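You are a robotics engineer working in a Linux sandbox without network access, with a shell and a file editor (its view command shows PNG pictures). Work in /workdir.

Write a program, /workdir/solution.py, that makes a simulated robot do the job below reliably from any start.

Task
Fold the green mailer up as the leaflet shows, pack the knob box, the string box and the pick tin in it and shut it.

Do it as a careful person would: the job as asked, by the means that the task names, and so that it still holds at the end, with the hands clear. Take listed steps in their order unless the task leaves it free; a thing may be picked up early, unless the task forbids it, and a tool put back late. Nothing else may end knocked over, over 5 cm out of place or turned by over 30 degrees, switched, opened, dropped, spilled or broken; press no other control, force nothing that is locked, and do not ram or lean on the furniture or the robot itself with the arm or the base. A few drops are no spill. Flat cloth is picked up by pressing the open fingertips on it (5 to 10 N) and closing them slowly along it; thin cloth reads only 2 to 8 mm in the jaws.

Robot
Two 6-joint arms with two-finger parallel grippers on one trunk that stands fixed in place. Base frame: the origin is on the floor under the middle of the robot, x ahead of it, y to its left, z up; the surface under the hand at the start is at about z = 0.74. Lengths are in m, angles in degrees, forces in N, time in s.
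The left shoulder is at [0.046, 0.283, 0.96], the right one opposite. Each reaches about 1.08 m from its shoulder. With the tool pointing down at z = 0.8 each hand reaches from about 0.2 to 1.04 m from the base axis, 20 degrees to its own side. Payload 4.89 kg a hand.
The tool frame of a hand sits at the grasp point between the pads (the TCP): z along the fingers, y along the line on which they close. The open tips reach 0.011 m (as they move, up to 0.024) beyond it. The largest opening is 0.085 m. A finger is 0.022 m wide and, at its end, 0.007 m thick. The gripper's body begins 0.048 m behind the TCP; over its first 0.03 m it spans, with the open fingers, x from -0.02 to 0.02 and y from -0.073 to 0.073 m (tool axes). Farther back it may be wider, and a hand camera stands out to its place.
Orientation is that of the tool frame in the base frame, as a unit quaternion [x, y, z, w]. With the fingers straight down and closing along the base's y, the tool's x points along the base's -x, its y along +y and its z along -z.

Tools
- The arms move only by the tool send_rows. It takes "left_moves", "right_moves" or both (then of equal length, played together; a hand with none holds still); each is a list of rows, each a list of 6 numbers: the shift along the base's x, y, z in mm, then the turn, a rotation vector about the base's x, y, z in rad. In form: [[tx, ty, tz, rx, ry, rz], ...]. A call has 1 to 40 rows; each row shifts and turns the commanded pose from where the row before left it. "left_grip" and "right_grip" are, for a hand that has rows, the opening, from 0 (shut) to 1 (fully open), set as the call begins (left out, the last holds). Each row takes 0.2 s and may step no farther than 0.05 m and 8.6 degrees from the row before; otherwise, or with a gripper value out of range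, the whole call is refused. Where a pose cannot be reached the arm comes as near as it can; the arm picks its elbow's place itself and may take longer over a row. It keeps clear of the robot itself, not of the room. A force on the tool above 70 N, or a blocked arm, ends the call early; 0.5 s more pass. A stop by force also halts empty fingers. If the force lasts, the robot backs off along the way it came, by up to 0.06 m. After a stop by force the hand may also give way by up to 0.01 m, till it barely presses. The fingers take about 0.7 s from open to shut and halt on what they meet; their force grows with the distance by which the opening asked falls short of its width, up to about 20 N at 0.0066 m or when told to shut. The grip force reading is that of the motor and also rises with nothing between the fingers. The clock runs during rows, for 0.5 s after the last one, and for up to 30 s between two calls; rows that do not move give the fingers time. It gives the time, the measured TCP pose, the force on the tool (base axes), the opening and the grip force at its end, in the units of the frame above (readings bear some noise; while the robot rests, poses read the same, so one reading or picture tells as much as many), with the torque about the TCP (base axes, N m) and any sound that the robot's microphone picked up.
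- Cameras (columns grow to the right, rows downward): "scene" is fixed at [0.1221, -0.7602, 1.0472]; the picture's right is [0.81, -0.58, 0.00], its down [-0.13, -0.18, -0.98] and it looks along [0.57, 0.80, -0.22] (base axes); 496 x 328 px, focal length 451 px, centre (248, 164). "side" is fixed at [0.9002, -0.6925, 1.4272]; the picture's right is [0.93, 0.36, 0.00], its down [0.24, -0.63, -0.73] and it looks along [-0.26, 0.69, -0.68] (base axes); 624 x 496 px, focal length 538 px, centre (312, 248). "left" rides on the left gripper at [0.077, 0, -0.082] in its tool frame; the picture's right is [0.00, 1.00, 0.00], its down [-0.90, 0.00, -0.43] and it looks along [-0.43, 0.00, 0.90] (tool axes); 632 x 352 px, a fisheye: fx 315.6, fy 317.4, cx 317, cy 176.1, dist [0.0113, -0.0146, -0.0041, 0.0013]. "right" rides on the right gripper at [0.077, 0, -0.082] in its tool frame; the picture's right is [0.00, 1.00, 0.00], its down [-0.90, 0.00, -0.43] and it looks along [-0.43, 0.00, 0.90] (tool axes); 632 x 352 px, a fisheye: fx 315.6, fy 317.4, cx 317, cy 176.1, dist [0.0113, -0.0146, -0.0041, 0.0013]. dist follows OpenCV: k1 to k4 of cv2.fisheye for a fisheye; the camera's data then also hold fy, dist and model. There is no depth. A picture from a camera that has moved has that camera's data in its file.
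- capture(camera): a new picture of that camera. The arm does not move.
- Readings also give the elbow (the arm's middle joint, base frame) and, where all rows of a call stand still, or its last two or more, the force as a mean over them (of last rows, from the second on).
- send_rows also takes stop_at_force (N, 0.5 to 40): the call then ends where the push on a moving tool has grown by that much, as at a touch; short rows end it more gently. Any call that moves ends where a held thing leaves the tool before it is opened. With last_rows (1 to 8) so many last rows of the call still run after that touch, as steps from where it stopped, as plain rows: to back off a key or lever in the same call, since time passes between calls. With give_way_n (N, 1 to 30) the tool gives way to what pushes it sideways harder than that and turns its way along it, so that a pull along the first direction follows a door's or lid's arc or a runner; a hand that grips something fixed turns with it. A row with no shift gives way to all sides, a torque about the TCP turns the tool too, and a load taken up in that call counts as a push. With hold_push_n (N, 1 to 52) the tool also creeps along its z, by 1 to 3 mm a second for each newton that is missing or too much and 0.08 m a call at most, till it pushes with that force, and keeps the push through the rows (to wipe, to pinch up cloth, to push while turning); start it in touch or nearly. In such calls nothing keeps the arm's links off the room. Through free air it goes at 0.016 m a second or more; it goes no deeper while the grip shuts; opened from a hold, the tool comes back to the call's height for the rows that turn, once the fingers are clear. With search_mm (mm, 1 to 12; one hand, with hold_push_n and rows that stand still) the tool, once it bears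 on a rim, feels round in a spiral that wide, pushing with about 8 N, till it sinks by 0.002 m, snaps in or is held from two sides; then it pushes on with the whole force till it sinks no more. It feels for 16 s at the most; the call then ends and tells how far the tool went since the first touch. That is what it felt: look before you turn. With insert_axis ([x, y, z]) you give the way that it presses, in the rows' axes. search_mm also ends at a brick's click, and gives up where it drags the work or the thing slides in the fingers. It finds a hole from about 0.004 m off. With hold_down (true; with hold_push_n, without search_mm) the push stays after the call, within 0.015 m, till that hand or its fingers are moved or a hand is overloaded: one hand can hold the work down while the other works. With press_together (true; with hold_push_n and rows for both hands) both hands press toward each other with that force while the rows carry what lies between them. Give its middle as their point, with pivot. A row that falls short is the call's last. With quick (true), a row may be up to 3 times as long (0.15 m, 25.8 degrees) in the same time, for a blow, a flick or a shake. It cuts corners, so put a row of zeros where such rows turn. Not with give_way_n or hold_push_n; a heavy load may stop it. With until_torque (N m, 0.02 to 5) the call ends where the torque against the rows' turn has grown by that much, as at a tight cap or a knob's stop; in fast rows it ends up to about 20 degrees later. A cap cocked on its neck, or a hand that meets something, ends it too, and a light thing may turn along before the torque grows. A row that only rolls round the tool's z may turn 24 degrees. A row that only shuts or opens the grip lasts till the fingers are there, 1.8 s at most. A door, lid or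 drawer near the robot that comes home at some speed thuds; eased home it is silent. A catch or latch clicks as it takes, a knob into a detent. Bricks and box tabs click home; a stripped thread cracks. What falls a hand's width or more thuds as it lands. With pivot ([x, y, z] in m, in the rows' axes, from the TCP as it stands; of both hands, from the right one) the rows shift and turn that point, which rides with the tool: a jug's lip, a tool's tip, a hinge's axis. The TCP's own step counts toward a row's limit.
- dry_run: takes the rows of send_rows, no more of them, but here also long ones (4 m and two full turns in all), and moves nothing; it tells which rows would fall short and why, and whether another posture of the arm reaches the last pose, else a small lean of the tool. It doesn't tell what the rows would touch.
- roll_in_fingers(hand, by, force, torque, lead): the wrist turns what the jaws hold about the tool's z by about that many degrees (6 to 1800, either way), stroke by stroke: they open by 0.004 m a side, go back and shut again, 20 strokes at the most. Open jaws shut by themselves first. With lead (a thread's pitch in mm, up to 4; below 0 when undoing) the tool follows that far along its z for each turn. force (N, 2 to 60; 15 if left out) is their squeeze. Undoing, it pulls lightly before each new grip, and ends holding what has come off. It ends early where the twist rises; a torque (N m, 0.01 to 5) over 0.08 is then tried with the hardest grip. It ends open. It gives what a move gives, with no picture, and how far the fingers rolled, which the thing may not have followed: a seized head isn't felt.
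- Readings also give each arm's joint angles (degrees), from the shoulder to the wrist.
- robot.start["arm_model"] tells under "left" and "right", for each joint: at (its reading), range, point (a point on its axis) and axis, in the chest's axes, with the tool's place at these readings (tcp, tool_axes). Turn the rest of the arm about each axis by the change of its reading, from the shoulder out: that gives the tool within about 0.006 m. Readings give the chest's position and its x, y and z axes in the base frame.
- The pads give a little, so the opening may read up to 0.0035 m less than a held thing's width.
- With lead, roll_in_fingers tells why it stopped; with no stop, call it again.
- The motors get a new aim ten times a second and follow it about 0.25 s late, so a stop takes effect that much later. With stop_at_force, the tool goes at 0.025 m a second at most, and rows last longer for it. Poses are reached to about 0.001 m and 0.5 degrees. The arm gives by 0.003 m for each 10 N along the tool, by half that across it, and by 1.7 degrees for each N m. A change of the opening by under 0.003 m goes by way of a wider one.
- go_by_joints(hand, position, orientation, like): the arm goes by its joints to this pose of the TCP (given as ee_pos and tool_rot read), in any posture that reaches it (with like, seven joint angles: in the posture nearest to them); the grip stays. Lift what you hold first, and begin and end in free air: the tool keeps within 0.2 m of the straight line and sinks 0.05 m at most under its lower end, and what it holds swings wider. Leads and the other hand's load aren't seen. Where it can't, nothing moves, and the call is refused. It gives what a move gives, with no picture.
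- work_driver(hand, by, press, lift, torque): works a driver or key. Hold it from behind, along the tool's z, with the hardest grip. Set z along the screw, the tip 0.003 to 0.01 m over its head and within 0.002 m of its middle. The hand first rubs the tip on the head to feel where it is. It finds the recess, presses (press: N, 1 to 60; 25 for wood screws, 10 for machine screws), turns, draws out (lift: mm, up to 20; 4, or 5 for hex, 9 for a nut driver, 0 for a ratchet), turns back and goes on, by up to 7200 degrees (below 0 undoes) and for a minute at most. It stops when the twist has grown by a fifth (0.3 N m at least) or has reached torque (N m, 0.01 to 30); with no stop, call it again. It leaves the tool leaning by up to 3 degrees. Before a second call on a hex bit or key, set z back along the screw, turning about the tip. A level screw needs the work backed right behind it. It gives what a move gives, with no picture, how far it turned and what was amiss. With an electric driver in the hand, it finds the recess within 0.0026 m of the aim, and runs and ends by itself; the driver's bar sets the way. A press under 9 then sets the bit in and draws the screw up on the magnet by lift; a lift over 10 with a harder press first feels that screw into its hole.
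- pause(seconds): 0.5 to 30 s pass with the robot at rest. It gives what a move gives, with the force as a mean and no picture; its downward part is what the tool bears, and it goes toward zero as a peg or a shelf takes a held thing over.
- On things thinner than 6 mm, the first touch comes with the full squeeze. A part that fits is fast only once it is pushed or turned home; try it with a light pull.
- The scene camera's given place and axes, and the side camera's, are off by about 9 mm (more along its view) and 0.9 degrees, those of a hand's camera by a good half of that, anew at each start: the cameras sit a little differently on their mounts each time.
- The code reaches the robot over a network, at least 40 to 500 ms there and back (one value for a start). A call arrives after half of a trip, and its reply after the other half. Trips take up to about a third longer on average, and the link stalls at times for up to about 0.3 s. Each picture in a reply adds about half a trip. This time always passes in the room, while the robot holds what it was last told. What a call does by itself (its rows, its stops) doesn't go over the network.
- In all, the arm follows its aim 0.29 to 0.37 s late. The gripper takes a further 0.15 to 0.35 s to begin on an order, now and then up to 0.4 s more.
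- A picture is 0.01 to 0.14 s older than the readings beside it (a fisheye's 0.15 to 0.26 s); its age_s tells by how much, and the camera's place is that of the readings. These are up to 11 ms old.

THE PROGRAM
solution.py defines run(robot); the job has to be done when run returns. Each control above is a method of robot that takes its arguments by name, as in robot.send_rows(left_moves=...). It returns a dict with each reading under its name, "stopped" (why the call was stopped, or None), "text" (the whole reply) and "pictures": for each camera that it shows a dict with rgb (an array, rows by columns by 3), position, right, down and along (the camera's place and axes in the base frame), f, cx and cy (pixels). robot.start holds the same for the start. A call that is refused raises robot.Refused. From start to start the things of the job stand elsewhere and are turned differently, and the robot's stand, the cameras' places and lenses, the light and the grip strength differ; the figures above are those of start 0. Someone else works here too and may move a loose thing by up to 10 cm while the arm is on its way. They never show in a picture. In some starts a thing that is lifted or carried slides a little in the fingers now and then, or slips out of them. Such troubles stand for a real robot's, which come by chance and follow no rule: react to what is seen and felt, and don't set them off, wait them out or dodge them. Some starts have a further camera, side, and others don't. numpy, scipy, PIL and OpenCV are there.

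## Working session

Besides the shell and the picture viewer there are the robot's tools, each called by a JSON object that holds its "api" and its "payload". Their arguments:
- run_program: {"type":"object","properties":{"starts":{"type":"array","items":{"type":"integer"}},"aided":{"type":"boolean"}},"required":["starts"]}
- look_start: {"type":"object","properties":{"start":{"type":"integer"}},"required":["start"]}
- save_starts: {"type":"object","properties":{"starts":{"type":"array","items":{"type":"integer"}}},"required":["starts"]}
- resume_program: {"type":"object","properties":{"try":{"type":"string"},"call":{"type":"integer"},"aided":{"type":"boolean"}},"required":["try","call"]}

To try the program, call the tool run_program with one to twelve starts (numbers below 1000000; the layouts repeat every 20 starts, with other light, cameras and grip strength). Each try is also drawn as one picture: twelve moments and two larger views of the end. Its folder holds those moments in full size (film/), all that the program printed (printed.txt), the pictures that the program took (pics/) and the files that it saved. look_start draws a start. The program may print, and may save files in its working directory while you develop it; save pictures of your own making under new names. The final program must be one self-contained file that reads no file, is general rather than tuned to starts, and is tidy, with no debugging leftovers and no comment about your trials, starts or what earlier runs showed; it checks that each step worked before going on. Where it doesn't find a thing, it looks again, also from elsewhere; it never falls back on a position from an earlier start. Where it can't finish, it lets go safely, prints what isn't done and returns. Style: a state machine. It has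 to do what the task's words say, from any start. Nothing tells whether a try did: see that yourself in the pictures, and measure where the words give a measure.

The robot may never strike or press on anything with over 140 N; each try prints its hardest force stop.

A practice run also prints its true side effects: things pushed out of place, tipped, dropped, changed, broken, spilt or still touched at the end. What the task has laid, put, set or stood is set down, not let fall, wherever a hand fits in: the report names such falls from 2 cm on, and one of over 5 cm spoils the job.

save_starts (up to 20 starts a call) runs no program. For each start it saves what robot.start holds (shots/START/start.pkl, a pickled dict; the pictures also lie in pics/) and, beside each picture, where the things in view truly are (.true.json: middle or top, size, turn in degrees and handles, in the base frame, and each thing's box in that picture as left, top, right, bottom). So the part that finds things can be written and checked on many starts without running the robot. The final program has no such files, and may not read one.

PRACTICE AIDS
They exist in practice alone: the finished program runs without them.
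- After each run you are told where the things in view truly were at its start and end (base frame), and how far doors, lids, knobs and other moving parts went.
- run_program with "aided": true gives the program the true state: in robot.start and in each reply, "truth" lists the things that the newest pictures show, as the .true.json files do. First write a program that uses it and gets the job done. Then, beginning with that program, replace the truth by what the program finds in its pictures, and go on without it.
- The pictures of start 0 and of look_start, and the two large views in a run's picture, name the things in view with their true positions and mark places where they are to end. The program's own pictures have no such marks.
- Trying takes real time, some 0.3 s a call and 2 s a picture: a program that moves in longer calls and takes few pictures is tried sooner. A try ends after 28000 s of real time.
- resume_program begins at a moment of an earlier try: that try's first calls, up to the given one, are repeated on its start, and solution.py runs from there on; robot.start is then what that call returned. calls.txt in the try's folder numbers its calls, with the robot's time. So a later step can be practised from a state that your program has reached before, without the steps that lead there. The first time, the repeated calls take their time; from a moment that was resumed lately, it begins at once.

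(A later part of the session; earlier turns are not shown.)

View /workdir/work/a.png

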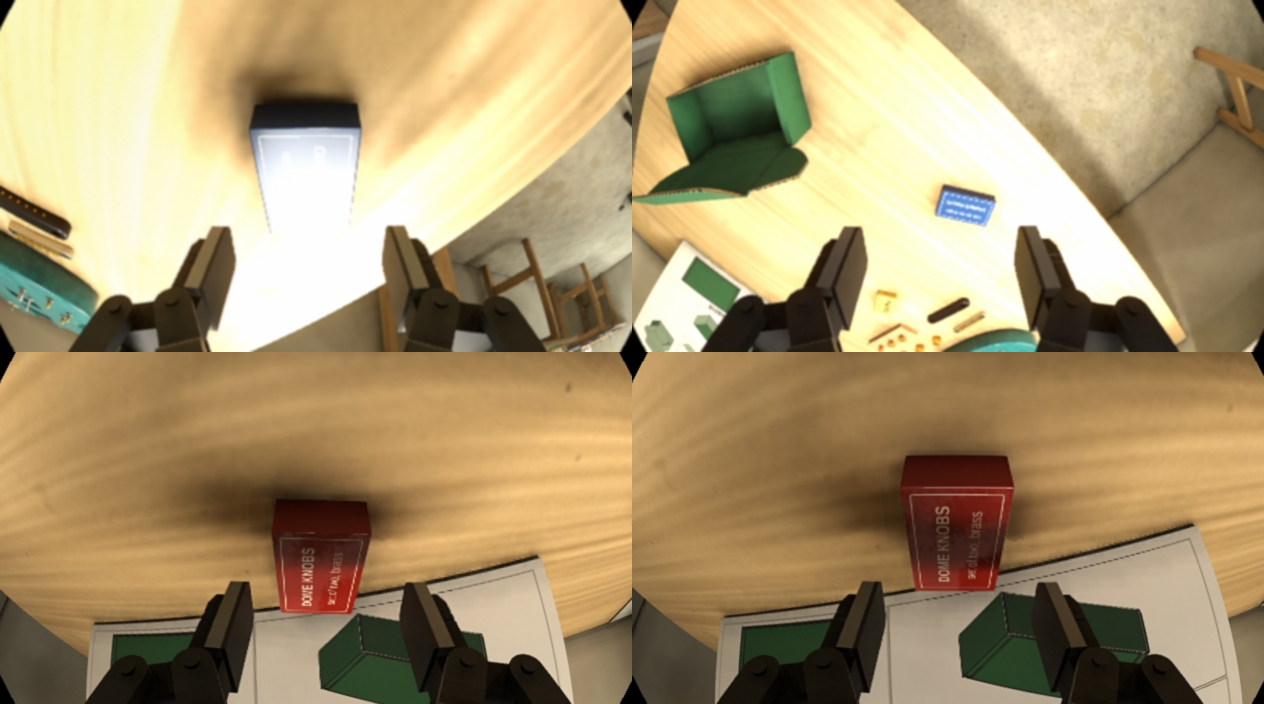

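```bash
cd /workdir/work; wc src/*; cat src/p6_job.py
```

```text
   43   195  1299 src/p0_head.py
  118   713  5900 src/p1_model.py
  187  1088  9337 src/p2_vision.py
  153   991  8151 src/p3_table.py
  155   948  8098 src/p4_layout.py
  168   915  8191 src/p5_arms.py
  288  1516 13568 src/p6_job.py
  566  3495 30877 src/p7_states.py
 1678  9861 85421 total


# ---------------------------------------------------------------- the job

ANY = np.nan
RIGHT, LEFT = 1, -1
HAND_ON = {RIGHT: "right", LEFT: "left"}
SIDE_OF = {"right": RIGHT, "left": LEFT}
FORWARD = (-1, 0)
Hold = namedtuple("Hold", "way spot rotation opening force")


def floor_hold(x, y, lean, pull):
    """The left fingertips on the open blank, drawing it against the other hand's push."""
    return Hold([((x, y, 70), stance(lean))], (x, y, CARD), stance(lean), 0, (0, pull, 38))


def flap_hold(side):
    """Open fingers on the flat side wall."""
    rotation = stance((28 * side, 0), (side, 0))
    return Hold([((205 * side, -10, 70), rotation), ((155 * side, 0, 35), rotation)],
                (150 * side, 0, CARD), rotation, 85, (0, 0, 36))


def inside_hold(side):
    """Fingertips on the floor between the standing walls."""
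    x, entry, rotation = 33 * side, stance((8 * side, -26)), stance((8 * side, -18))
    return Hold([((160 * side, -35, 95), entry), ((x, -30, 90), entry), ((x, -14, 66), entry)],
                (x, -8, CARD), rotation, 0, (4 * side, 0, 35))


def pinch_hold(side):
    """The finished side wall between the fingers."""
    rotation = stance((0, -18))
    return Hold([((190 * side, -50, 100), rotation), ((95 * side, -38, 80), rotation)],
                (95 * side, -26, 40), rotation, 34, (0, 0, 20))


def rim_hold(side):
    """Open fingers on top of the finished side wall, out of the lid's way."""
    rotation = stance((18 * side, 0), (side, 0))
    return Hold([((190 * side, -20, 110), rotation), ((101.5 * side, -3, 85), rotation)],
                (101.5 * side, -3, 61), rotation, 70, (0, 0, 22))


def on_flap(hinge, flat, upward, angle, radius, rotation, thickness=14):
    """Waypoint with the fingertips on the back of a flap that is folded by that angle."""
    cos, sin = heading(angle)
    along = np.multiply(flat, cos) + np.multiply(upward, sin)
    normal = np.multiply(upward, cos) - np.multiply(flat, sin)
    return hinge + along * radius - normal * (CARD / 2 + tip_extent(rotation, normal, thickness)), rotation


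def standby(side):
    """From here a hand is clear of the mailer at every stage and sees its own half of it."""
    return (190 * side, -30, 125), stance((15 * side, -12))


def require(condition, complaint):
    if not condition:
        raise StepFailed(complaint)


class Workplace:
    """What is known about the table, and the ways to look at, hold and carry the things on it."""

    def __init__(self, robot):
        self.robot = robot
        self.mailer = self.on_table = self.layout = self.route = self.load = None
        self.in_place = False
        self.arms = Arms(robot, self.frame)
        self.mounts = {hand: np.zeros(6) for hand in HANDS}
        self.items, self.holds, self.gap = {}, {}, {}

    def frame(self):
        return self.mailer.pose if self.in_place else np.zeros(3)

    def capture(self, hand):
        return View(self.robot.capture(camera=hand)["pictures"][hand], hand, self.mounts[hand])

    def views_from(self, *places):
        views = []
        for place in places:
            self.arms.move({hand: [pose] for hand, pose in place.items()}, step=40)
            views += [self.capture(hand) for hand in place]
        return views

    def inspect(self, side, ranges=None):
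        """Go to standby and bring the belief up to date; `ranges` bounds the creases in doubt."""
        hand, mailer, ranges = HAND_ON[side], self.mailer, ranges or {}
        self.release(hand)
        doubtful, views = SHAPE.borne_by(ranges), []
        for place in (standby(side), ((230 * side, -50, 220), stance((20 * side, -5)))):
            if np.linalg.norm(self.arms.tip(hand) - place[0]) > 12 or self.arms.opening(hand) > 2:
                self.arms.use_tip(hand)
                self.arms.settle(hand, *place, grip=0)
            views.append(self.capture(hand))
            mailer.follow(views, doubtful)
            mailer.fit(views, self.loose_creases(), without=doubtful)
            seen = [mailer.measure(views, name, *limits) for name, limits in ranges.items()]
            if mailer.fit(views, self.loose_creases()) > 0.55 and all(seen):
                return views
        raise StepFailed("the mailer cannot be made out")

    def loose_creases(self):
        folds = self.mailer.folds
        locked = [(name, side) for side in HAND_ON if folds.get(("inner", side), 0) > 85
                  for name in ("front ear", "back ear", "top", "inner")]
        return [name for name in folds if name not in locked]

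    def holding(self, hand, hold):
        return (hand in self.holds and self.holds[hand].spot == hold.spot
                and np.linalg.norm((self.arms.tip(hand) - hold.spot) * [1, 1, 0.5]) < 8.5)

    def hold(self, side, hold):
        hand, arms = HAND_ON[side], self.arms
        if not self.holding(hand, hold):
            self.release(hand)
            pinch = hold.spot == pinch_hold(side).spot
            arms.use_tip(hand, 9 if pinch else hold.opening)
            arms.resync(hand)
            self.holds[hand] = hold
            arms.go(hand, *hold.way, (np.add(hold.spot, (0, 0, 14)), hold.rotation), grip=hold.opening)
            corner = 0 if pinch else tip_extent(hold.rotation, UP) - 2.5
            arms.settle(hand, np.add(hold.spot, (0, 0, corner)), hold.rotation, step=5)
            if pinch:
                arms.set_grip(hand, 0)
            else:
                arms.press({hand: (ANY, ANY, 10)}, tolerance=6)
            if abs(arms.opening(hand) - (10 if pinch else hold.opening)) > 4:
                self.release(hand)
                raise StepFailed("the fingers missed their place on the mailer")
        arms.press({hand: hold.force}, stride=6, tolerance=3, rounds=5)
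        if arms.force(hand)[2] < 0.5 * hold.force[2]:
            self.release(hand)
            raise StepFailed("the mailer is not held down")

    def steady(self, side, hold, ranges=None):
        """Hold the mailer down with the other hand, and look at it with the hand on this side."""
        for _ in range(5):
            self.hold(-side, hold)
            self.inspect(side, ranges)
            if self.holding(HAND_ON[-side], hold):
                way_back = unplaced(self.route[-1][:2], self.mailer.pose)
                if np.linalg.norm(way_back) < 30 or hold.spot == rim_hold(-side).spot:
                    return
                self.arms.move({hand: [self.arms.aim(hand)[0] + (*way_back, 0)] for hand in HANDS}, step=4)
                self.mailer.pose[:2] = self.route[-1][:2]
        raise StepFailed("the mailer does not stay under the fingers")

    def release(self, hand):
        hold, arms = self.holds.pop(hand, None), self.arms
        if hold:
            arms.press({hand: (0, 0, min(5, arms.force(hand)[2]))}, stride=12, tolerance=4, rounds=2)
            if arms.opening(hand) < hold.opening - 10:
                arms.set_grip(hand, hold.opening)
            arms.go(hand, arms.aim(hand)[0] + (0, 0, 14), *hold.way[::-1])

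    def stand_by(self, side):
        hand = HAND_ON[side]
        self.release(hand)
        self.arms.use_tip(hand)
        self.arms.settle(hand, *standby(side), grip=0)

    def back_off(self, let_go):
        """Take the free hands up off the work and then, if told to let go, a holding hand too."""
        arms, load, self.load = self.arms, self.load, None
        if load and abs(arms.opening("left") - load.width) < 4:
            self.set_down(load, arms.tip("left")[:2], grip_height(load), arms.aim("left")[1])
        for hand in sorted(HANDS, key=lambda h: h in self.holds):
            if hand not in self.holds:
                rotation = arms.aim(hand)[1]
                arms.resync(hand)
                x, y, z = arms.tip(hand)
                arms.go(hand, (x, y, z), ((x, y, max(z, 85)), rotation), step=15, grip=arms.opening(hand) + 10)
                if self.in_place:
                    arms.go(hand, (230 * SIDE_OF[hand], y if y > 30 else min(y, -35), max(z, 100)))
            if self.in_place and (let_go or hand not in self.holds):
                self.stand_by(SIDE_OF[hand])

    def search_item(self, item):
        """Look for the item over the whole table, from one place after another."""
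        height = 280 if self.in_place else 200
        self.arms.shift("left", (0, 0, max(0, height - self.arms.tip("left")[2])))
        self.in_place, was_in_place = False, self.in_place
        try:
            for x, y in ((500, 150), (690, 120), (420, 220), (690, -80), (500, -60)):
                views = self.views_from({"left": ((x, y, height), stance((-5, 0), FORWARD))})
                pose = Plan(views).find_item(item, within=self.on_table)
                if pose is not None:
                    self.items[item] = pose
                    return
        finally:
            self.in_place = was_in_place
        raise StepFailed(f"the {item.name} is not to be seen")

    def item_pose(self, item):
        pose, frame = self.items[item], self.frame()
        return np.array([*unplaced(pose[:2], frame), pose[2] - frame[2]])

    def grip_side(self, item):
        """The end of the item over which the hand can lean."""
        pose = self.item_pose(item)

        def cost(end):
            hand = pose[:2] + np.outer([60, 100, 140], end)
            by_lid = self.in_place and np.any(np.all(abs(hand - [0, 15]) < [175, 85], 1))
            ahead = placed(end, (0, 0, self.frame()[2])) @ heading(-12)  # The wrist cannot turn right round.
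            return (ahead + 10 * (ahead > 0.92) + 5 * by_lid
                    + 5 * (self.layout.least(self.layout.headroom, placed(hand, self.frame())) < 30)
                    + 20 * (not within_reach(placed(hand[0], self.frame()))))

        return min(heading(pose[2] + np.array([0, 180])), key=cost)

    def grip_pose(self, item, end, lean):
        """Close to its arm's base the hand leans less, or the elbow would fold too far."""
        spot = self.item_pose(item)[:2] + 4 * end
        lean -= too_close("left", placed(spot + 5 * lean * end, self.frame()), 298) / 5
        return stance(end * lean, end), spot

    def detour(self, point, rotation, height):
        """Way from beside the mailer to a point, turning the hand where the lid is far off."""
        way = [((-300, -20, height), rotation)] if self.in_place else []
        if self.in_place and point[0] > -260:
            way.append(((-300, point[1], height), rotation))
        return way

    def pick(self, item, lean, margin):
        """Grip the item across its width with the left hand and lift it a little."""
        arms, first = self.arms, True
        arms.use_tip("left", item.width)
        for _ in range(5):
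            end, before = self.grip_side(item), self.items[item]
            rotation, spot = self.grip_pose(item, end, lean)
            turned = (rotation * arms.aim("left")[1].inv()).magnitude() > 0.6
            way = self.detour(spot, rotation, 100) if first or turned else []
            if way:
                way = self.detour(arms.tip("left") * [1, not first, 1], arms.aim("left")[1],
                                  max(100, arms.tip("left")[2]))[::-1] + way
            arms.resync("left")
            arms.go("left", *way, ((*spot, 90), rotation), (*spot, 48), grip=item.width + 2 * margin)
            pose, first = Plan([self.capture("left")]).find_item(item, before[:2]), False
            if pose is None:
                self.search_item(item)
                continue
            self.items[item] = pose
            if np.linalg.norm(pose[:2] - before[:2]) < 15 and abs(wrap(2 * (pose[2] - before[2]))) < 24:
                break
        else:
            raise StepFailed(f"the {item.name} is not where it was seen")
        along = heading(self.item_pose(item)[2])
        rotation, spot = self.grip_pose(item, along * np.sign(along @ end), lean)
        arms.settle("left", (*spot, item.height + 12), rotation)
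        reached = arms.settle("left", (*spot, grip_height(item)), rotation, step=5, touch=8)
        if reached or arms.tip("left")[2] < grip_height(item) + 3:
            arms.set_grip("left", 0)
        height = arms.tip("left")[2]
        require(abs(arms.opening("left") - item.width) < 3.5, f"the {item.name} was missed")
        self.load = item
        self.carry(item, (*spot, height + 38))
        return height

    def carry(self, item, *path, **how):
        arrived = self.arms.go("left", *path, carrying=True, **how)
        require(abs(self.arms.opening("left") - item.width) < 4 and (arrived or "touch" in how),
                f"the {item.name} left the fingers")
        return arrived

    def drag(self, hand, spot, by, force=5):
        """Press the shut fingertips on an item's top at that spot and draw it along."""
        arms, rotation = self.arms, self.arms.aim(hand)[1]
        touching = np.add(spot, (0, 0, tip_extent(rotation, UP) - 1))
        arms.go(hand, touching + (0, 0, 8))
        arms.settle(hand, touching, rotation, step=3, rest=3)
        arms.press({hand: (ANY, ANY, force)}, tolerance=1.5)
        arms.shift(hand, (*by, 0), step=2.5)
        arms.shift(hand, (0, 0, 8), rest=0)

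    def set_down(self, item, spot, height, rotation):
        """Lower the item till it bears on what is under it, and open the fingers."""
        self.arms.resync("left")
        self.carry(item, ((*spot, height + 7), rotation), (*spot, height - 2), step=3, touch=3)
        self.arms.set_grip("left", item.width + 8)
        self.load = None


def grip_height(item):
    return max(7, item.height - 13)
```

```bash
cd /workdir/work; cat src/p3_table.py; sed -n 1,110p src/p2_vision.py
```

```text
# ---------------------------------------------------------------- seeing the table

class Plan:
    """A top view of the table, put together from several views."""

    CELL, CORNER, SIZE = 4.0, np.array([80.0, -720.0]), (280, 340)

    def __init__(self, views):
        self.views = views
        self.grid = self.CORNER + self.CELL * np.dstack(np.meshgrid(*map(np.arange, self.SIZE)))

    def layers(self, images, height=0.0):
        """Each view's image laid on the plane at that height, and where that view is clear."""
        points = np.dstack([self.grid, np.full(self.grid.shape[:2], height)])
        pixels = [view.project(points) for view in self.views]
        return (np.array([sample(np.float32(image), p) for image, p in zip(images, pixels)]),
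                np.array([sample(view.clear, p) > 0.99 for view, p in zip(self.views, pixels)]))

    def share(self, masks, height=0.0):
        values, clear = self.layers(masks, height)
        return np.float32((values * clear).sum(0) / np.maximum(clear.sum(0), 1))

    def at(self, image, points):
        return sample(image, (points - self.CORNER) / self.CELL)

    def find_blank(self):
        """Pose of the flat blank and how well its outline covers the green there (0 to 1)."""
        green = 2 * self.share([view.green for view in self.views], CARD) - 1
        reach = int(SHAPE.REACH / self.CELL)
        offsets = self.CELL * np.dstack(np.meshgrid(*[np.arange(-reach, reach + 1)] * 2))
        results = []
        for yaw in range(-180, 180, 3):
            inside = SHAPE.panel_at(unplaced(offsets, (0, 0, yaw))) != 255
            match = cv2.filter2D(green, -1, np.float32(inside / inside.sum()))
            _, best, _, (column, row) = cv2.minMaxLoc(match)
            results.append((best, *self.grid[row, column], yaw))
        best = max(results)
        return np.array(best[1:]), best[0]

    def rise(self):
        """Slope toward brighter wood, as far as most views agree on it."""
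        warmth, clear = self.layers([np.log(np.maximum(2 * v.rgb[..., 0] - v.rgb[..., 2], 30))
                                     for v in self.views])
        hidden = ~ndimage.binary_erosion(clear, np.ones((1, 5, 5)))
        return np.dstack([np.ma.median(np.ma.array(ndimage.gaussian_filter(
            warmth, (0, 1, 1), order), mask=hidden), 0).filled(0) for order in ((0, 0, 1), (0, 1, 0))])

    def find_corner(self, pose):
        """Pose of the table's near right corner (x away from the robot, y to its left)."""
        rise = np.float32(self.rise())
        steps = np.arange(-800, 600, self.CELL)
        offsets = np.dstack(np.meshgrid(steps, steps))
        results = []
        for yaw in range(-80, 81):
            frame = np.array([*pose[:2], yaw])
            inward = np.clip(self.at(rise, placed(offsets, frame))
                             @ heading([yaw, yaw + 90]).T, -0.06, 0.06)
            score = sum(ndimage.uniform_filter1d(inward[..., k], 151, k, origin=-75) for k in (0, 1))
            bears_blank = np.all(offsets < unplaced(placed(SHAPE.points, pose), frame).min(0) + 40, -1)
            before_robot = offsets[..., 0] > unplaced((0, 0), frame)[0] + 130
            _, best, _, (column, row) = cv2.minMaxLoc(score * bears_blank * before_robot)
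            results.append((best, *placed(offsets[row, column], frame), yaw))
        return np.array(max(results)[1:])

    def bare_wood(self):
        masks = []
        for view in self.views:
            red, blue = view.tint()
            palest = np.where(view.rgb[..., 0] > 245, 0.42, 0.24)
            masks.append((abs(red) < 0.22) & (blue - red < palest) & (blue > -0.3)
                         & (view.rgb[..., 0] > 0.45 * view.wood[0]))
        wood = self.layers(masks)[0].sum(0)
        pictured = self.layers([np.ones_like(mask) for mask in masks])[0].sum(0)
        return (wood > 0.3 * pictured) & (np.linalg.norm(self.rise(), axis=-1) < 0.05)

    def find_item(self, item, expected=None, within=True):
        """Pose of the item where most of its colour shows, else where it is expected, else None."""
        colour = self.share([item.colour(*view.tint()) for view in self.views], item.height * 0.8)
        spot = (ndimage.gaussian_filter(colour, 4) - 1.5 * ndimage.gaussian_filter(colour, 12)) * within
        for _ in range(3):
            _, best, _, (column, row) = cv2.minMaxLoc(spot)
            pose = fit_item(item, self.views, self.grid[row, column]) if best > 0.04 else None
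            if pose is not None:
                return pose
            cv2.circle(spot, (column, row), 10, 0, -1)
        return None if expected is None else fit_item(item, self.views, expected)


# `colour` tells an item's pixels by their tint; `contrast` rates a step in log RGB from around it onto it.
Item = namedtuple("Item", "name length width height colour contrast",
                  defaults=[lambda step: 2 * np.linalg.norm(step, axis=-1)])
STRING_BOX = Item("string box", 78, 46, 18, lambda red, blue: blue > np.maximum(0.72 + red, 0.3 - 0.4 * red))
PICK_TIN = Item("pick tin", 60, 40, 17, lambda red, blue: (blue < -0.22) & (abs(red + 0.05) < 0.17),
                lambda step: np.maximum(step @ (1, 3, -4.5), 0))
KNOB_BOX = Item("knob box", 74, 44, 22, lambda red, blue: (red > 0.2) & (blue > 0.15 - 0.4 * red))
ITEMS = (STRING_BOX, PICK_TIN, KNOB_BOX)


def lattice(x0, x1, y0, y1, step=8):
    return np.array([(x, y) for x in np.linspace(x0, x1, 2 + int((x1 - x0) / step))
                     for y in np.linspace(y0, y1, 2 + int((y1 - y0) / step))])


def footprint(item, pose, margin=0):
    x, y = item.length / 2 + margin, item.width / 2 + margin
    return placed(lattice(-x, x, -y, y), pose)


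def fit_item(item, views, near):
    """Pose of an item lying flat near a place, from its outline in the views; None if it isn't."""
    sides = np.repeat([(1, 0), (-1, 0), (0, 1), (0, -1)], 7, 0)
    size = np.array([item.length, item.width]) / 2
    rim = (sides + sides[:, ::-1] * np.tile(np.linspace(-0.75, 0.75, 7), 4)[:, None]) * size
    corner = np.asarray(near) - 90
    patch = np.dstack([*np.meshgrid(*(corner[:, None] + np.arange(181))),
                       np.full((181, 181), item.height)])
    seen = []
    for view in views:
        pixels = view.project(patch)
        clear = sample(view.clear, pixels)
        if clear[60:120, 60:120].mean() > 0.6:
            colour = sample(np.float32(item.colour(*view.tint())), pixels)
            seen.append((view.eye(), np.dstack([np.log(sample(view.rgb, pixels) + 20), colour, clear])))

    def scores(shifts, yaw):
        """Contrast along the outline in the better half of the views; glare may spoil the others."""
        outward, each = placed(sides, (0, 0, yaw)), []
        top = placed(rim, (*near, yaw)) + shifts[:, None]
        for eye, image in seen:
            facing = np.sum((eye[:2] - top) * outward, -1, keepdims=True) > 0
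            edge = top + facing * (eye[:2] - top) * item.height / eye[2] - corner
            inner, outer = sample(image, edge - 2 * outward), sample(image, edge + 2 * outward)
            contrast = np.tanh(item.contrast((inner - outer)[..., :3]))
            beyond = sample(image, edge + 4 * outward)[..., 3]
            each.append(np.sum(contrast * (1 - 0.7 * beyond) * outer[..., 4], 1)
                        / np.sum(0.75 * outer[..., 4] + 0.25, 1))
        return np.sort(each, 0)[len(each) // 2:].mean(0)

    if not seen:
        return None
    best = (0, 0, 0, 0)
    for span, step, turns in ((20, 2.5, range(0, 180, 6)), (2.5, 0.8, range(-5, 6))):
        shifts, results = lattice(-span, span, -span, span, step) + best[1:3], []
        for yaw in best[3] + np.array(turns):
            score = scores(shifts, yaw)
            results.append((score.max(), *shifts[score.argmax()], yaw))
        best = max(results)
    pose = np.array([*(near + np.array(best[1:3])), best[3]])
    coloured = max(sample(image, footprint(item, pose, -2) - corner)[:, 3].mean() for _, image in seen)
    DEBUG.append((round(float(best[0]), 2), round(float(coloured), 2)))
    return pose if best[0] > 0.4 and best[0] + coloured / 2 > 0.75 else None


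# ---------------------------------------------------------------- pictures

def sample(image, pixels):
    """Image values at an array of (column, row) places; zero outside the image."""
    flat = np.ascontiguousarray(pixels, np.float32).reshape(len(pixels), -1, 2)
    values = cv2.remap(image, flat, None, cv2.INTER_LINEAR)
    return values.reshape(pixels.shape[:-1] + image.shape[2:])


def disc(size):
    return cv2.getStructuringElement(cv2.MORPH_ELLIPSE, (size, size))


class View:
    """One picture of a hand camera. `mount` corrects the camera's stated place and axes."""

    def __init__(self, picture, hand, mount):
        self.hand, self.mount = hand, mount
        self.place = np.array(picture["position"]) * 1000 - TABLE_TOP
        self.axes = np.array([picture["right"], picture["down"], picture["along"]], float)
        self.focal = np.array([picture["f"], picture["fy"]])
        self.centre = np.array([picture["cx"], picture["cy"]])
        self.lens = np.r_[picture["dist"][::-1], 1]
        self.rgb = cv2.GaussianBlur(np.asarray(picture["rgb"], np.float32), (0, 0), 0.6)
        r, g, b = cv2.split(self.rgb)
        other = np.maximum(r, b)
        self.green = np.clip(((g - other) / (g + other + 16) - 0.03) / 0.07, 0, 1)
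        warm = (r > g) & (g > 1.2 * b) & (r > 90) & (r < 250)
        self.wood = np.median(self.rgb[warm], 0) if warm.any() else np.array([220, 180, 120.0])
        self.card = g - np.float32(self.wood[1] / self.wood[0]) * r
        dark = np.uint8((np.maximum(g, other) < 75) & (self.green < 0.3) & (b < r + 12) & (r < 2 * g + 8))
        self.robot = cv2.dilate(cv2.morphologyEx(dark, cv2.MORPH_OPEN, disc(11)), disc(9))
        self.clear = np.pad(1 - self.robot[4:-4, 4:-4], 4).astype(np.float32)

    def tint(self):
        """Log ratios of red and of blue to green, less those of the table's wood."""
        level = np.log((self.rgb + 10) / np.float32(self.wood + 10))
        return level[..., 0] - level[..., 1], level[..., 2] - level[..., 1]

    def eye(self):
        return self.place + self.mount[:3] @ self.axes

    def project(self, points):
        axes = cv2.Rodrigues(np.radians(self.mount[3:]))[0] @ self.axes
        q = (points - self.eye()) @ axes.T
        angle = np.arctan2(np.hypot(q[..., 0], q[..., 1]), q[..., 2])
        radius = angle * np.polyval(self.lens, np.minimum(angle, 1.4) ** 2)
        return self.centre + self.focal * unit(q[..., :2]) * radius[..., None]

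    def mailer_edges(self, frames, without=()):
        """Visible edge points: panels, places in them, pixels and outward pixel directions."""
        owner, local, aside, along = SHAPE.edges(frames, self.eye())
        points = on_panels(frames, owner, local)
        pixels = self.project(points)
        normals = unit(self.project(points + along) - pixels)[:, ::-1] * [1, -1]
        normals *= np.sign(np.sum(normals * (self.project(points + aside) - pixels), 1))[:, None]
        keep = (sample(self.clear, pixels) > 0.99) & ~np.isin(owner, without)
        return owner[keep], local[keep], pixels[keep], normals[keep]

    def green_ends(self, pixels, normals, span):
        """How far along each normal the green ends, and whether it does so within the span."""
        steps = np.arange(-span - 2, span + 2.1, 0.5)
        line = pixels[:, None] + normals[:, None] * steps[:, None]
        card, green, clear = (sample(image, line) for image in (self.card, self.green, self.clear))
        steps = steps[4:-4]
        drop = np.maximum(card[:, 2:-6] - card[:, 6:-2], 0)
        valid = (green[:, :-8] > 0.6) & (green[:, 8:] < 0.5) & (clear[:, 8:] > 0.99)
        merit = drop * valid * np.exp(-(steps / span) ** 2)
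        weight = drop ** 2 * (abs(steps - steps[merit.argmax(1), None]) <= 1.5) + 1e-9
        return (weight * steps).sum(1) / weight.sum(1), merit.max(1) > 1.5


def on_panels(frames, owner, local):
    return frames[1][owner] + np.einsum("nij,nj->ni", frames[0][owner], local)


# ---------------------------------------------------------------- seeing the mailer

class Mailer:
    """Where the mailer is believed to be and how far each crease is folded."""

    def __init__(self, pose):
        self.pose = np.array(pose, float)
        self.folds = {}

    def frames(self):
        return SHAPE.frames(self.pose, self.folds)

    def fit(self, views, folds=(), mounts=(), without=()):
        """Move the belief onto the edges in the views; gives the share of edges that were found.

        `folds` names the creases, and `mounts` the camera corrections, that are adjusted too.
        """
        def read():
            return np.concatenate([self.pose, [self.folds.get(n, 0.0) for n in folds], *mounts])

        def write(values):
            self.pose = values[:3].copy()
            self.folds.update(zip(folds, values[3:]))
            for k, mount in enumerate(mounts):
                mount[:] = values[3 + len(folds) + 6 * k:][:6]

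        def misses(values, matches):
            write(values)
            frames = self.frames()
            return np.concatenate([np.sum((v.project(on_panels(frames, o, p)) - seen) * n, 1)
                                   for v, o, p, seen, n in matches])
```

```bash
cd /workdir/work; cat tv.py; cat t1.py; echo ------; cat t3.py; echo -----; cat mk.py; grep -n -i "knob\|DEBUG\|item" runs/048_start512/log.txt | tail -30
```

```text
import glob,json,time,sys,numpy as np,cv2
from PIL import Image
np.set_printoptions(precision=1,suppress=True,linewidth=200)
for f in sorted(glob.glob('/workdir/work/src/p[0-4]*.py')): exec(compile(open(f).read(),f,'exec'))
def pic(f):
    d=json.load(open(f.replace('.png','.json'))); d['rgb']=np.array(Image.open(f).convert('RGB')); return d
def load(fs,mounts): return [View(pic(f),h,mounts[h]) for f in fs for h in HANDS if f.endswith(h+'.png')]
def files(run): return [f for f in sorted(glob.glob(f'/workdir/runs/{run}/pics/*.png'),key=lambda f:int(f.split('/')[-1].split('_')[0])) if '/000_' not in f and f.endswith(('left.png','right.png'))]
def draw(v,m,k=2):
    im=cv2.resize(v.rgb.clip(0,255).astype(np.uint8),None,fx=k,fy=k,interpolation=cv2.INTER_CUBIC)
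    o,l,p,n=v.mailer_edges(m.frames())
    if len(o):
        s,ok=v.green_ends(p,n,2.5)
        for q,a,b in zip(p,s,ok): cv2.circle(im,tuple(np.rint((q+.5)*k-.5).astype(int)),1,(255,255,255) if b and abs(a)<1.5 else (255,0,255),-1)
    return im
def save(ims,cols=2,out='/workdir/work/a.png'):
    ims=list(ims)+[np.zeros_like(ims[0])]*(-len(ims)%cols)
    Image.fromarray(np.vstack([np.hstack(ims[i:i+cols]) for i in range(0,len(ims),cols)])).save(out)
DEBUG=[]
def truth(s):
    seen={}
    for f in glob.glob(f"/workdir/shots/{s%20}/pics/*.true.json"):
        for t in json.load(open(f))["things"]:
            if "yaw" in t and "centre" in t: seen[t["name"]]=np.array([t["centre"][0]*1000,t["centre"][1]*1000,t["yaw"]])
    return seen
import pickle,re
def state(run,n):
    S=pickle.load(open(glob.glob(f'/workdir/runs/{run}/**/state_{n}.pkl',recursive=True)[0],'rb'))
    m=Mailer([0,0,0]); m.__dict__.update(S['mailer']); return m,S['d']['mounts']
def picof(run,call):
    L=[l.split()[:3] for l in open(f'/workdir/runs/{run}/log.txt') if re.match(r'\d+ PIC (left|right)',l)]
    h=[l[2] for l in L if int(l[0])==call][0]
    return [f for f in files(run) if f.endswith(h+'.png')][[int(l[0]) for l in L if l[2]==h].index(call)-len([l for l in L if l[2]==h])]
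from tv import *
ims=[]
for run,key in (('048_start202','pack the string'),('048_start512','pack the knob')):
    on=False; k=0
    for l in open(f'/workdir/runs/{run}/log.txt'):
        if l.startswith('=='): on=key in l; n=l.split()[1]
        if on and 'PIC left' in l and k<2:
            M,mo=state(run,n); v=load([picof(run,int(l.split()[0]))],mo)[0]; k+=1
            ims.append(v.rgb.clip(0,255).astype(np.uint8))
save(ims)
------
from tv import *
import tv
O=dict(vars(tv)); exec(open('old_p3.py').read(),O); O['DEBUG']=[]
out=[]
for d in sorted(glob.glob('/workdir/runs/04[134]_*')):
    run=d.split('/')[-1]; L=open(d+'/log.txt').read().split('\n'); on=False; tr=None
    for i,l in enumerate(L):
        if l.startswith('=='): on='pack the pick' in l; n=l.split()[1]
        m=re.search(r'pick tin\[([^\]]*)\]',l)
        if on and 'PIC left' in l and 'item score' in L[i+1]:
            M,mo=state(run,n); V=load([picof(run,int(l.split()[0]))],mo); DEBUG.clear(); O['DEBUG'].clear()
            a=Plan(V).find_item(PICK_TIN); b=O['Plan'](V).find_item(O['PICK_TIN'])
            out.append(f"{run[-3:]} {O['DEBUG'][-1][0]}>{DEBUG[-1][0]} "+(f'{np.linalg.norm((a-b)[:2]):.1f},{wrap(2*(a-b)[2])/2:.0f}' if a is not None and b is not None else f'{a is None},{b is None}'))
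print(' | '.join(out))
-----
import sys,glob,zlib,base64,ast,argparse
p=argparse.ArgumentParser(); p.add_argument('--final',action='store_true'); p.add_argument('--resume',nargs=2); p.add_argument('--until',type=int,default=99); p.add_argument('--fails',type=int,default=99); p.add_argument('--extra'); a=p.parse_args()
s=''.join(open(f).read() for f in sorted(glob.glob('/workdir/work/src/p*.py')))
if a.final: s=''.join(l for l in s.splitlines(True) if 'DEBUG' not in l)
else:
    r=None
    if a.resume: r=(int(a.resume[1]),base64.b64encode(zlib.compress(open(glob.glob(f'/workdir/runs/{a.resume[0]}/**/state_{a.resume[1]}.pkl',recursive=True)[0],'rb').read())).decode())
    s+=open('/workdir/work/dbg.py').read()+f'RESUME={r!r}\nUNTIL={a.until}\nFAILS={a.fails}\n'+(open(a.extra).read() if a.extra else '')
ast.parse(s); open('/workdir/solution.py','w').write(s)
import symtable,builtins
T=symtable.symtable(s,'s','exec'); known={x.get_name() for x in T.get_symbols() if x.is_assigned() or x.is_imported() or x.is_namespace()}|set(dir(builtins))|{'experiment'}
def walk(t):
    for x in t.get_symbols():
        if x.is_global() and x.get_name() not in known: print('UNDEFINED',x.get_name(),'in',t.get_name())
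    for c in t.get_children(): walk(c)
walk(T)grep: runs/048_start512/log.txt: No such file or directory
```

```bash
cd /workdir/work; cat src/p7_states.py | sed -n 1,300p
```

```text
class Job(Workplace):
    """The states of the job. Each looks first, does what is missing and checks the result."""

    attempt = 0

    # ------------------------------------------------------------ getting ready

    def survey(self):
        arms, wider = self.arms, 40 * self.attempt
        arms.move({hand: [(*arms.tip(hand)[:2], 300)] for hand in HANDS}, step=40, rest=0, grip=85)
        views = self.views_from(*({"left": ((x + wider, 120 + wider, z), stance(lean, left)),
                                   "right": ((x + wider, y, z), stance(lean, right))}
                                  for x, y, z, lean, left, right in (
                                      (420, -280, 400, (18, 0), FORWARD, FORWARD),
                                      (550, -330, 370, (0, 5), (0, 1), (0, -1)),
                                      (580, -220, 370, (0, 0), FORWARD, FORWARD))))
        plan = self.find_blank(views, self.mounts.values())
        corner = plan.find_corner(self.mailer.pose)
        inward = unplaced(plan.grid, corner)
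        self.on_table = (inward.min(-1) > 0) & (inward[..., 0] < TABLE_DEPTH)
        arms.go("right", ((480, -430, 300), stance(camera=FORWARD)), step=40, rest=0)
        for item in ITEMS:
            self.items[item] = plan.find_item(item, within=self.on_table)
            if self.items[item] is None:
                self.search_item(item)
        self.layout = Layout(plan, corner, self.mailer.pose, self.items)
        self.route = self.layout.route(self.mailer.pose, self.layout.work_pose(self.items), self.items)

    def find_blank(self, views, mounts=()):
        plan = Plan(views)
        self.mailer = Mailer(plan.find_blank()[0])
        self.mailer.fit(views, mounts=mounts)
        require(self.mailer.fit(views, mounts=mounts) > 0.6, "the flat mailer is not to be seen")
        return plan

    def clear_space(self):
        layout, goal = self.layout, self.route[-1]
        needed = np.vstack([layout.swept(self.route), placed(NEEDS_ROOM, goal)])
        for item in ITEMS:
            gap = layout.distance_to([footprint(item, self.items[item])])
            if layout.in_the_way(gap, needed, self.mailer.pose) or layout.least(gap, placed(NEEDS_ROOM, goal)) < 9:
                pose = layout.parking_pose(item, self.items, needed, goal)
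                height = self.pick(item, 0, self.grip_margin())
                rotation = stance(camera=-heading(pose[2]))
                self.carry(item, ((*pose[:2], height + 38), rotation), (*pose[:2], height + 14))
                self.set_down(item, pose[:2], height, rotation)
                self.items[item] = pose
                self.arms.go("left", (*pose[:2], 90))
                require(fit_item(item, [self.capture("left")], pose[:2]) is not None,
                        f"the {item.name} is not where it was put")

    def grip_margin(self):
        return (8, 8, 4)[self.attempt % 3]

    def place_blank(self):
        """Slide and turn the blank to its work pose, stroke by stroke, under two fingertips."""
        via, goal = placed(PIVOT, self.route[1]), self.route[-1]
        for _ in range(7):
            pose = self.look_at_blank()
            pose[2] = self.route[0][2] + wrap(pose[2] - self.route[0][2])
            left_to_turn = goal[2] - pose[2]
            if abs(left_to_turn) < 3 and np.linalg.norm(pose[:2] - goal[:2]) < 9:
                return
            spots, turn = choose_spots(pose[2], left_to_turn)
            stations = [pose]
            if abs(left_to_turn) > 15:
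                stations += [pose_about(via, pose[2]), pose_about(via, pose[2] + turn)]
            if abs(left_to_turn - turn) < 1 or len(stations) == 1:
                stations.append(goal)
            self.slide_blank(dict(zip(HANDS, spots)), stations)
            self.route[0] = stations[-1]
        raise StepFailed("the mailer does not follow the fingers")

    def look_at_blank(self):
        x, y = placed(PIVOT, self.mailer.pose)
        self.find_blank(self.views_from({
            hand: ((min(x, 640), y - 170 * side, 230), stance((8, -12 * side), FORWARD))
            for hand, side in SIDE_OF.items()}))
        return self.mailer.pose.copy()

    def slide_blank(self, spots, stations):
        arms = self.arms

        def over_spot(hand, pose, height):
            """Close to its arm's base the hand leans away, or the elbow would fold too far."""
            spot = placed(spots[hand], pose)
            lean = np.interp(np.linalg.norm(spot - ARM_BASE[hand]), [260, 380], [18, -4])
            rotation = stance((lean, -8 * SIDE_OF[hand]), FORWARD)
            return (*spot, height + tip_extent(rotation, UP)), rotation

        for heights, step in (((68, 16), 30), ((1.3,), 4)):
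            for hand in HANDS:
                arms.use_tip(hand)
                arms.resync(hand)
            arms.move({hand: [over_spot(hand, stations[0], z) for z in heights] for hand in HANDS}, step, grip=0)
        there = self.mailer.fit([self.capture(hand) for hand in HANDS]) > 0.4
        if there and np.linalg.norm(self.mailer.pose[:2] - stations[0][:2]) < 10:
            require(arms.press({hand: (ANY, ANY, 18) for hand in HANDS}, stride=4, tolerance=5),
                    "the fingers do not bear on the mailer")
            poses = [pose for a, b in zip(stations, stations[1:]) for pose in between(a, b)[1:]]
            level = {hand: arms.aim(hand)[0][2] - tip_extent(arms.aim(hand)[1], UP) for hand in HANDS}
            arms.move({hand: [over_spot(hand, pose, level[hand]) for pose in poses] for hand in HANDS}, step=4.5)
            self.mailer.pose = stations[-1].copy()
        arms.move({hand: [arms.aim(hand)[0] + (0, 0, 40)] for hand in HANDS}, rest=0)

    def fetch_items(self):
        """The right hand draws in whatever lies too far off for the left one."""
        arms, rotation = self.arms, stance((-25, 0), FORWARD)
        for item in [item for item in ITEMS if not within_reach(self.items[item], 10)]:
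            arms.use_tip("right")
            for force in (5, 8, None):
                arms.hop("right", (*self.items[item][:2], 80), rotation, 150, grip=0)
                pose = Plan([self.capture("right")]).find_item(item, self.items[item][:2])
                require(pose is not None, f"the {item.name} is not where it was seen")
                self.items[item] = pose
                if force is None or within_reach(pose, 10):
                    break
                place = self.layout.nearer_place(item, self.items, self.mailer.pose)
                self.drag("right", (pose[0] + 10, pose[1], item.height), place - pose[:2], force)
                self.items[item][:2] = place
            arms.shift("right", (0, 0, 70), rest=0)
            require(within_reach(pose, 10), f"the {item.name} is out of reach")

    def calibrate(self):
        """Refine both cameras' mounts and the blank's pose from close views all round it."""
        self.in_place = True
        places = [lambda s: ((150 * s, 20, 200), stance((0, 14))),
                  lambda s: ((170 * s, 70, 190), stance((0, 0), (s, 0.5))), standby]
        views = self.views_from(*({hand: place(side) for hand, side in SIDE_OF.items()} for place in places))
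        self.find_blank(views, self.mounts.values())

    # ------------------------------------------------------------ long walls

    def lift_edge(self, side, panel, edge, length, push, angle):
        """Get a flat flap off the table: push on its cut edge and draw that up along its arc."""
        hand, arms, rotation = HAND_ON[side], self.arms, stance()
        inward = -np.array([*SHAPE.panels[SHAPE.index[panel]].outward, 0.0])
        spot = np.array([*edge, 0]) - inward * (tip_extent(rotation, inward) + 4)
        arms.use_tip(hand)
        arms.hop(hand, spot + (0, 0, 10), rotation, 70, grip=0)
        arms.settle(hand, spot + (0, 0, 0.3), rotation, step=3)
        arms.press({hand: (ANY, ANY, 3)}, tolerance=1.5)
        arms.press({hand: np.where(inward, -push * inward, (ANY, ANY, 2))}, 2.5, 1.7, rounds=10)
        start = arms.aim(hand)[0]
        arc = [start + inward * length * (1 - cos) + (0, 0, 0.6 + length * sin)
               for cos, sin in heading(np.linspace(0, angle, 13)[1:])]
        arms.go(hand, *arc, rest=3)
        arms.go(hand, (*(start - 8 * inward)[:2], arc[-1][2]), step=8)

    def crease(self, hand, outward, enough):
        """Press a long wall that is folded inward down till its crease is set."""
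        arms = self.arms
        corners = arms.aim(hand)[1].apply([(x, y, 0) for x in (-11, 11) for y in (-7, 7)])
        for _ in range(9):
            tip, force = arms.tip(hand), arms.force(hand)
            _, y, z = (tip + corners).T
            angle = np.degrees(np.arctan2(z - 3.1, y * outward - 51.6)).max()
            if angle > enough or force[2] > 34:
                return
            slide = 0.2 * (force[1] - 0.25 * outward * force[2]) - outward * np.clip(tip[1] * outward - 6.6, 0, 2.5)
            arms.shift(hand, (0.2 * force[0], slide, -np.clip(0.7 * (161 - angle), 2.5, 6)), step=3, rest=3)

    def fold_front(self):
        arms, folds, rotation = self.arms, self.mailer.folds, stance((15, 0))
        self.steady(RIGHT, floor_hold(0, 32, (-25, 5), 8), {"front": (0, 104)})
        if folds["front"] < 14:
            self.lift_edge(RIGHT, "front", (28, -112.2), 60.5, 18, 50)
            self.inspect(RIGHT, {"front": (0, 50)})
            require(folds["front"] >= 14, "the front wall did not come off the table")
        self.hold(LEFT, floor_hold(0, 32, (-25, 5), 3))

        def wall(angles, radius):
            return [on_flap((60, -51.6, 1.5), (0, -1, 0), UP, a, radius, rotation) for a in angles]

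        under = min(20, self.mailer.point("front", 0, -112)[2] - 4)
        arms.go("right", ((150, -138, 70), rotation), (60, -138, 50), (60, -135, under))
        arms.go("right", (60, -115, under), (60, -100, 32), (60, -85, 42),
                *wall(np.linspace(80, 137, 9), 50), step=8, rest=3)
        self.crease("right", -1, 158)
        arms.go("right", *wall(np.linspace(140, 75, 8), 46), (60, -110, 60), (170, -100, 90), rest=0)
        folds.update({"front": 90, ("front ear", RIGHT): -38, ("front ear", LEFT): -38})
        self.inspect(RIGHT, {"front": (10, 104)})
        require(folds["front"] > 82, "the front wall does not stand")

    def bend_tuck(self):
        """Give the tuck flap its bend; it is then also the handle by which the lid is raised."""
        arms, folds = self.arms, self.mailer.folds
        self.steady(RIGHT, floor_hold(-25, 140, (-25, -5), -8), {"tuck": (0, 70)})
        if folds["tuck"] < 14:
            arms.go("right", (180, 267, 90), rest=0)
            self.lift_edge(RIGHT, "tuck", (0, 267), 54.5, 17, 50)
            arms.go("right", (180, 267, 90), rest=0)
            self.inspect(RIGHT, {"tuck": (0, 50)})
            require(folds["tuck"] >= 14, "the tuck flap did not come off the table")
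        self.hold(LEFT, floor_hold(-25, 140, (-25, -5), -2))
        under = min(17, self.mailer.point("tuck", 0, 267)[2] - 4)
        arms.go("right", ((180, 280, 90), stance()), (0, 286, 45), rest=0)
        arms.go("right", (0, 284, under), (0, 270, under), (0, 256, 29), (0, 242, 37),
                on_flap((0, 212.3, 1.5), (0, 1, 0), UP, 92, 38, stance()), step=6, rest=3)
        arms.go("right", (0, 240, 38), (0, 255, 38), (0, 275, 38), (180, 267, 90), rest=0)
        self.inspect(RIGHT, {"tuck": (0, 70)})
        require(folds["tuck"] > 36, "the tuck flap did not take its bend")

    def raise_back(self):
        """Pinch the tuck flap and draw the lid up by it, taut, so that only the back crease bends."""
        arms, folds = self.arms, self.mailer.folds

        def on_tuck(back):
            lean = 0.35 * back
            y, z = (51.6, 1.5) + 163 * heading(back) + 31 * heading(90 + lean)
            return (0, y, z), stance((0, -lean), (1, 0))

        self.steady(RIGHT, floor_hold(-15, -8, (-25, -12), -2), {"back": (0, 50)})
        if folds["back"] < 24:
            _, y, z = self.mailer.point("tuck", 0, 267)
            arms.use_tip("right", 56)
            arms.go("right", ((180, y - 10, z + 50), on_tuck(0)[1]), (0, y - 10, z + 30), rest=0, grip=56)
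            arms.go("right", (0, y - 10, z - 14), on_tuck(folds["back"]), step=6, rest=3)
            arms.resync("right")
            arms.use_tip("right")
            arms.go("right", on_tuck(folds["back"]), rest=6, grip=0)
            arms.go("right", *map(on_tuck, np.linspace(folds["back"], 78, 17)), step=5, rest=3)
            arms.go("right", *map(on_tuck, np.linspace(74, 34, 9)), step=7)
            arms.set_grip("right", 56)
            arms.shift("right", (0, 20, 40), step=10, rest=0)
            arms.go("right", (200, 200, 160), ((210, 30, 140), stance()), rest=0)
            self.inspect(RIGHT, {"back": (0, 50)})
        require(folds["back"] >= 24, "the back wall did not come off the table")

    def fold_back(self):
        arms, folds = self.arms, self.mailer.folds
        first, last = stance((10, 10)), stance((10, 24))

        def wall(angle, radius=138, rotation=first):
            return on_flap((20, 51.6, 1.5), (0, 1, 0), UP, angle, radius, rotation)

        if folds["back"] < 45:  # The lid's weight would tip the mailer over while no hand is on it.
            self.hold(RIGHT, flap_hold(RIGHT)._replace(force=(ANY, ANY, 10)))
        self.steady(RIGHT, flap_hold(LEFT), {"back": (14, 100)})
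        corner = [(20, *((60.6, -20.5) + 161 * heading(a))) for a in np.linspace(22, 80, 9)]
        arms.go("right", (210, 30, 140), ((200, 235, 140), first), (20, 235, 120), *corner,
                *map(wall, np.linspace(88, 143, 9)), rest=3)
        arms.go("right", *[wall(143 - 6 * t, 138 - 88 * t, blend(first, last, 1.5 * t))
                           for t in np.linspace(0, 1, 12)], rest=3)
        self.crease("right", 1, 160)
        arms.go("right", *[wall(137, 138 - 88 * t, blend(first, last, 1.5 * t)) for t in np.linspace(1, 0, 8)],
                *map(wall, np.linspace(130, 80, 8)), (20, 95, 235), (200, 60, 235), rest=0)
        folds.update({"back": 88, "lid": 0, ("back ear", RIGHT): -30, ("back ear", LEFT): -30})
        self.inspect(RIGHT, {"back": (14, 104), "front": (60, 104)})
        require(folds["back"] > 77, "the back wall does not stand")

    # ------------------------------------------------------------ ears and side walls

    def fold_ears(self, side):
        hand, arms, folds = HAND_ON[side], self.arms, self.mailer.folds

        def back_ear(angle):
            rotation = stance((45 * side, np.interp(angle, [0, 90], [5, -20])))
            return on_flap((95 * side, 51.6, 14), (side, 0, 0), (0, -1, 0), angle, 33, rotation)

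        def front_ear(angle):
            rotation = stance(heading(angle)[::-1] * [25 * side, -8])
            return on_flap((95 * side, -51.6, 12), (side, 0, 0), (0, 1, 0), angle, 33, rotation)

        self.inspect(side)
        for name, ear, approach in (
            ("back ear", back_ear, [((200 * side, 115, 60), back_ear(-60)[1]), (120 * side, 115, 20)]),
            ("front ear", front_ear, [((170 * side, -110, 70), stance()),
                                      ((110 * side, -115, 30), front_ear(-60)[1])]),
        ):
            panel = (name, side)
            self.steady(side, flap_hold(-side))
            for bend in (170, 175, 180):
                if folds[panel] > 87:
                    break
                arms.go(hand, *approach, *map(ear, np.linspace(-60, bend, 22)), rest=3)
                arms.go(hand, *map(ear, np.linspace(bend, 60, 8)), (170 * side, -15, 50), rest=0)
                self.inspect(side, {SHAPE.panels[SHAPE.index[panel]].parent: (72, 98), panel: (-60, 120)})
            require(82 < folds[panel] < 108, f"a {name} does not stay folded in")

    def square_walls(self, side):
        """Stand both long walls upright, so that the side wall fits between them."""
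        hand, arms, mailer = HAND_ON[side], self.arms, self.mailer
        for extra in (0, 2, 4, None):
            self.steady(side, inside_hold(-side), {"back": (70, 100), "front": (70, 100)})
            wing = mailer.point("lid", 0, 175)[1]
            if (mailer.folds["front"] > 87.5 and 50 < wing < 57) or extra is None:
                break
            if mailer.folds["front"] <= 87.5:
                arms.go(hand, ((170 * side, -90, 70), stance((25 * side, -10))), (76 * side, -90, 50),
                        (76 * side, -70, 50))
                arms.go(hand, (76 * side, -60.5 + extra, 50), step=2, touch=2.5)
                arms.go(hand, (76 * side, -90, 50), (190 * side, -90, 80), rest=0)
            if not 50 < wing < 57:
                start, end = (100, 65.5 - extra) if wing > 54 else (20, 40.5 + extra)
                arms.go(hand, ((200 * side, start, 125), stance((55 * side, 0))), (120 * side, start, 125),
                        (120 * side, (start + end) / 2, 125))
                arms.settle(hand, (120 * side, end, 125), stance((55 * side, 0)), step=3, rest=3)
```

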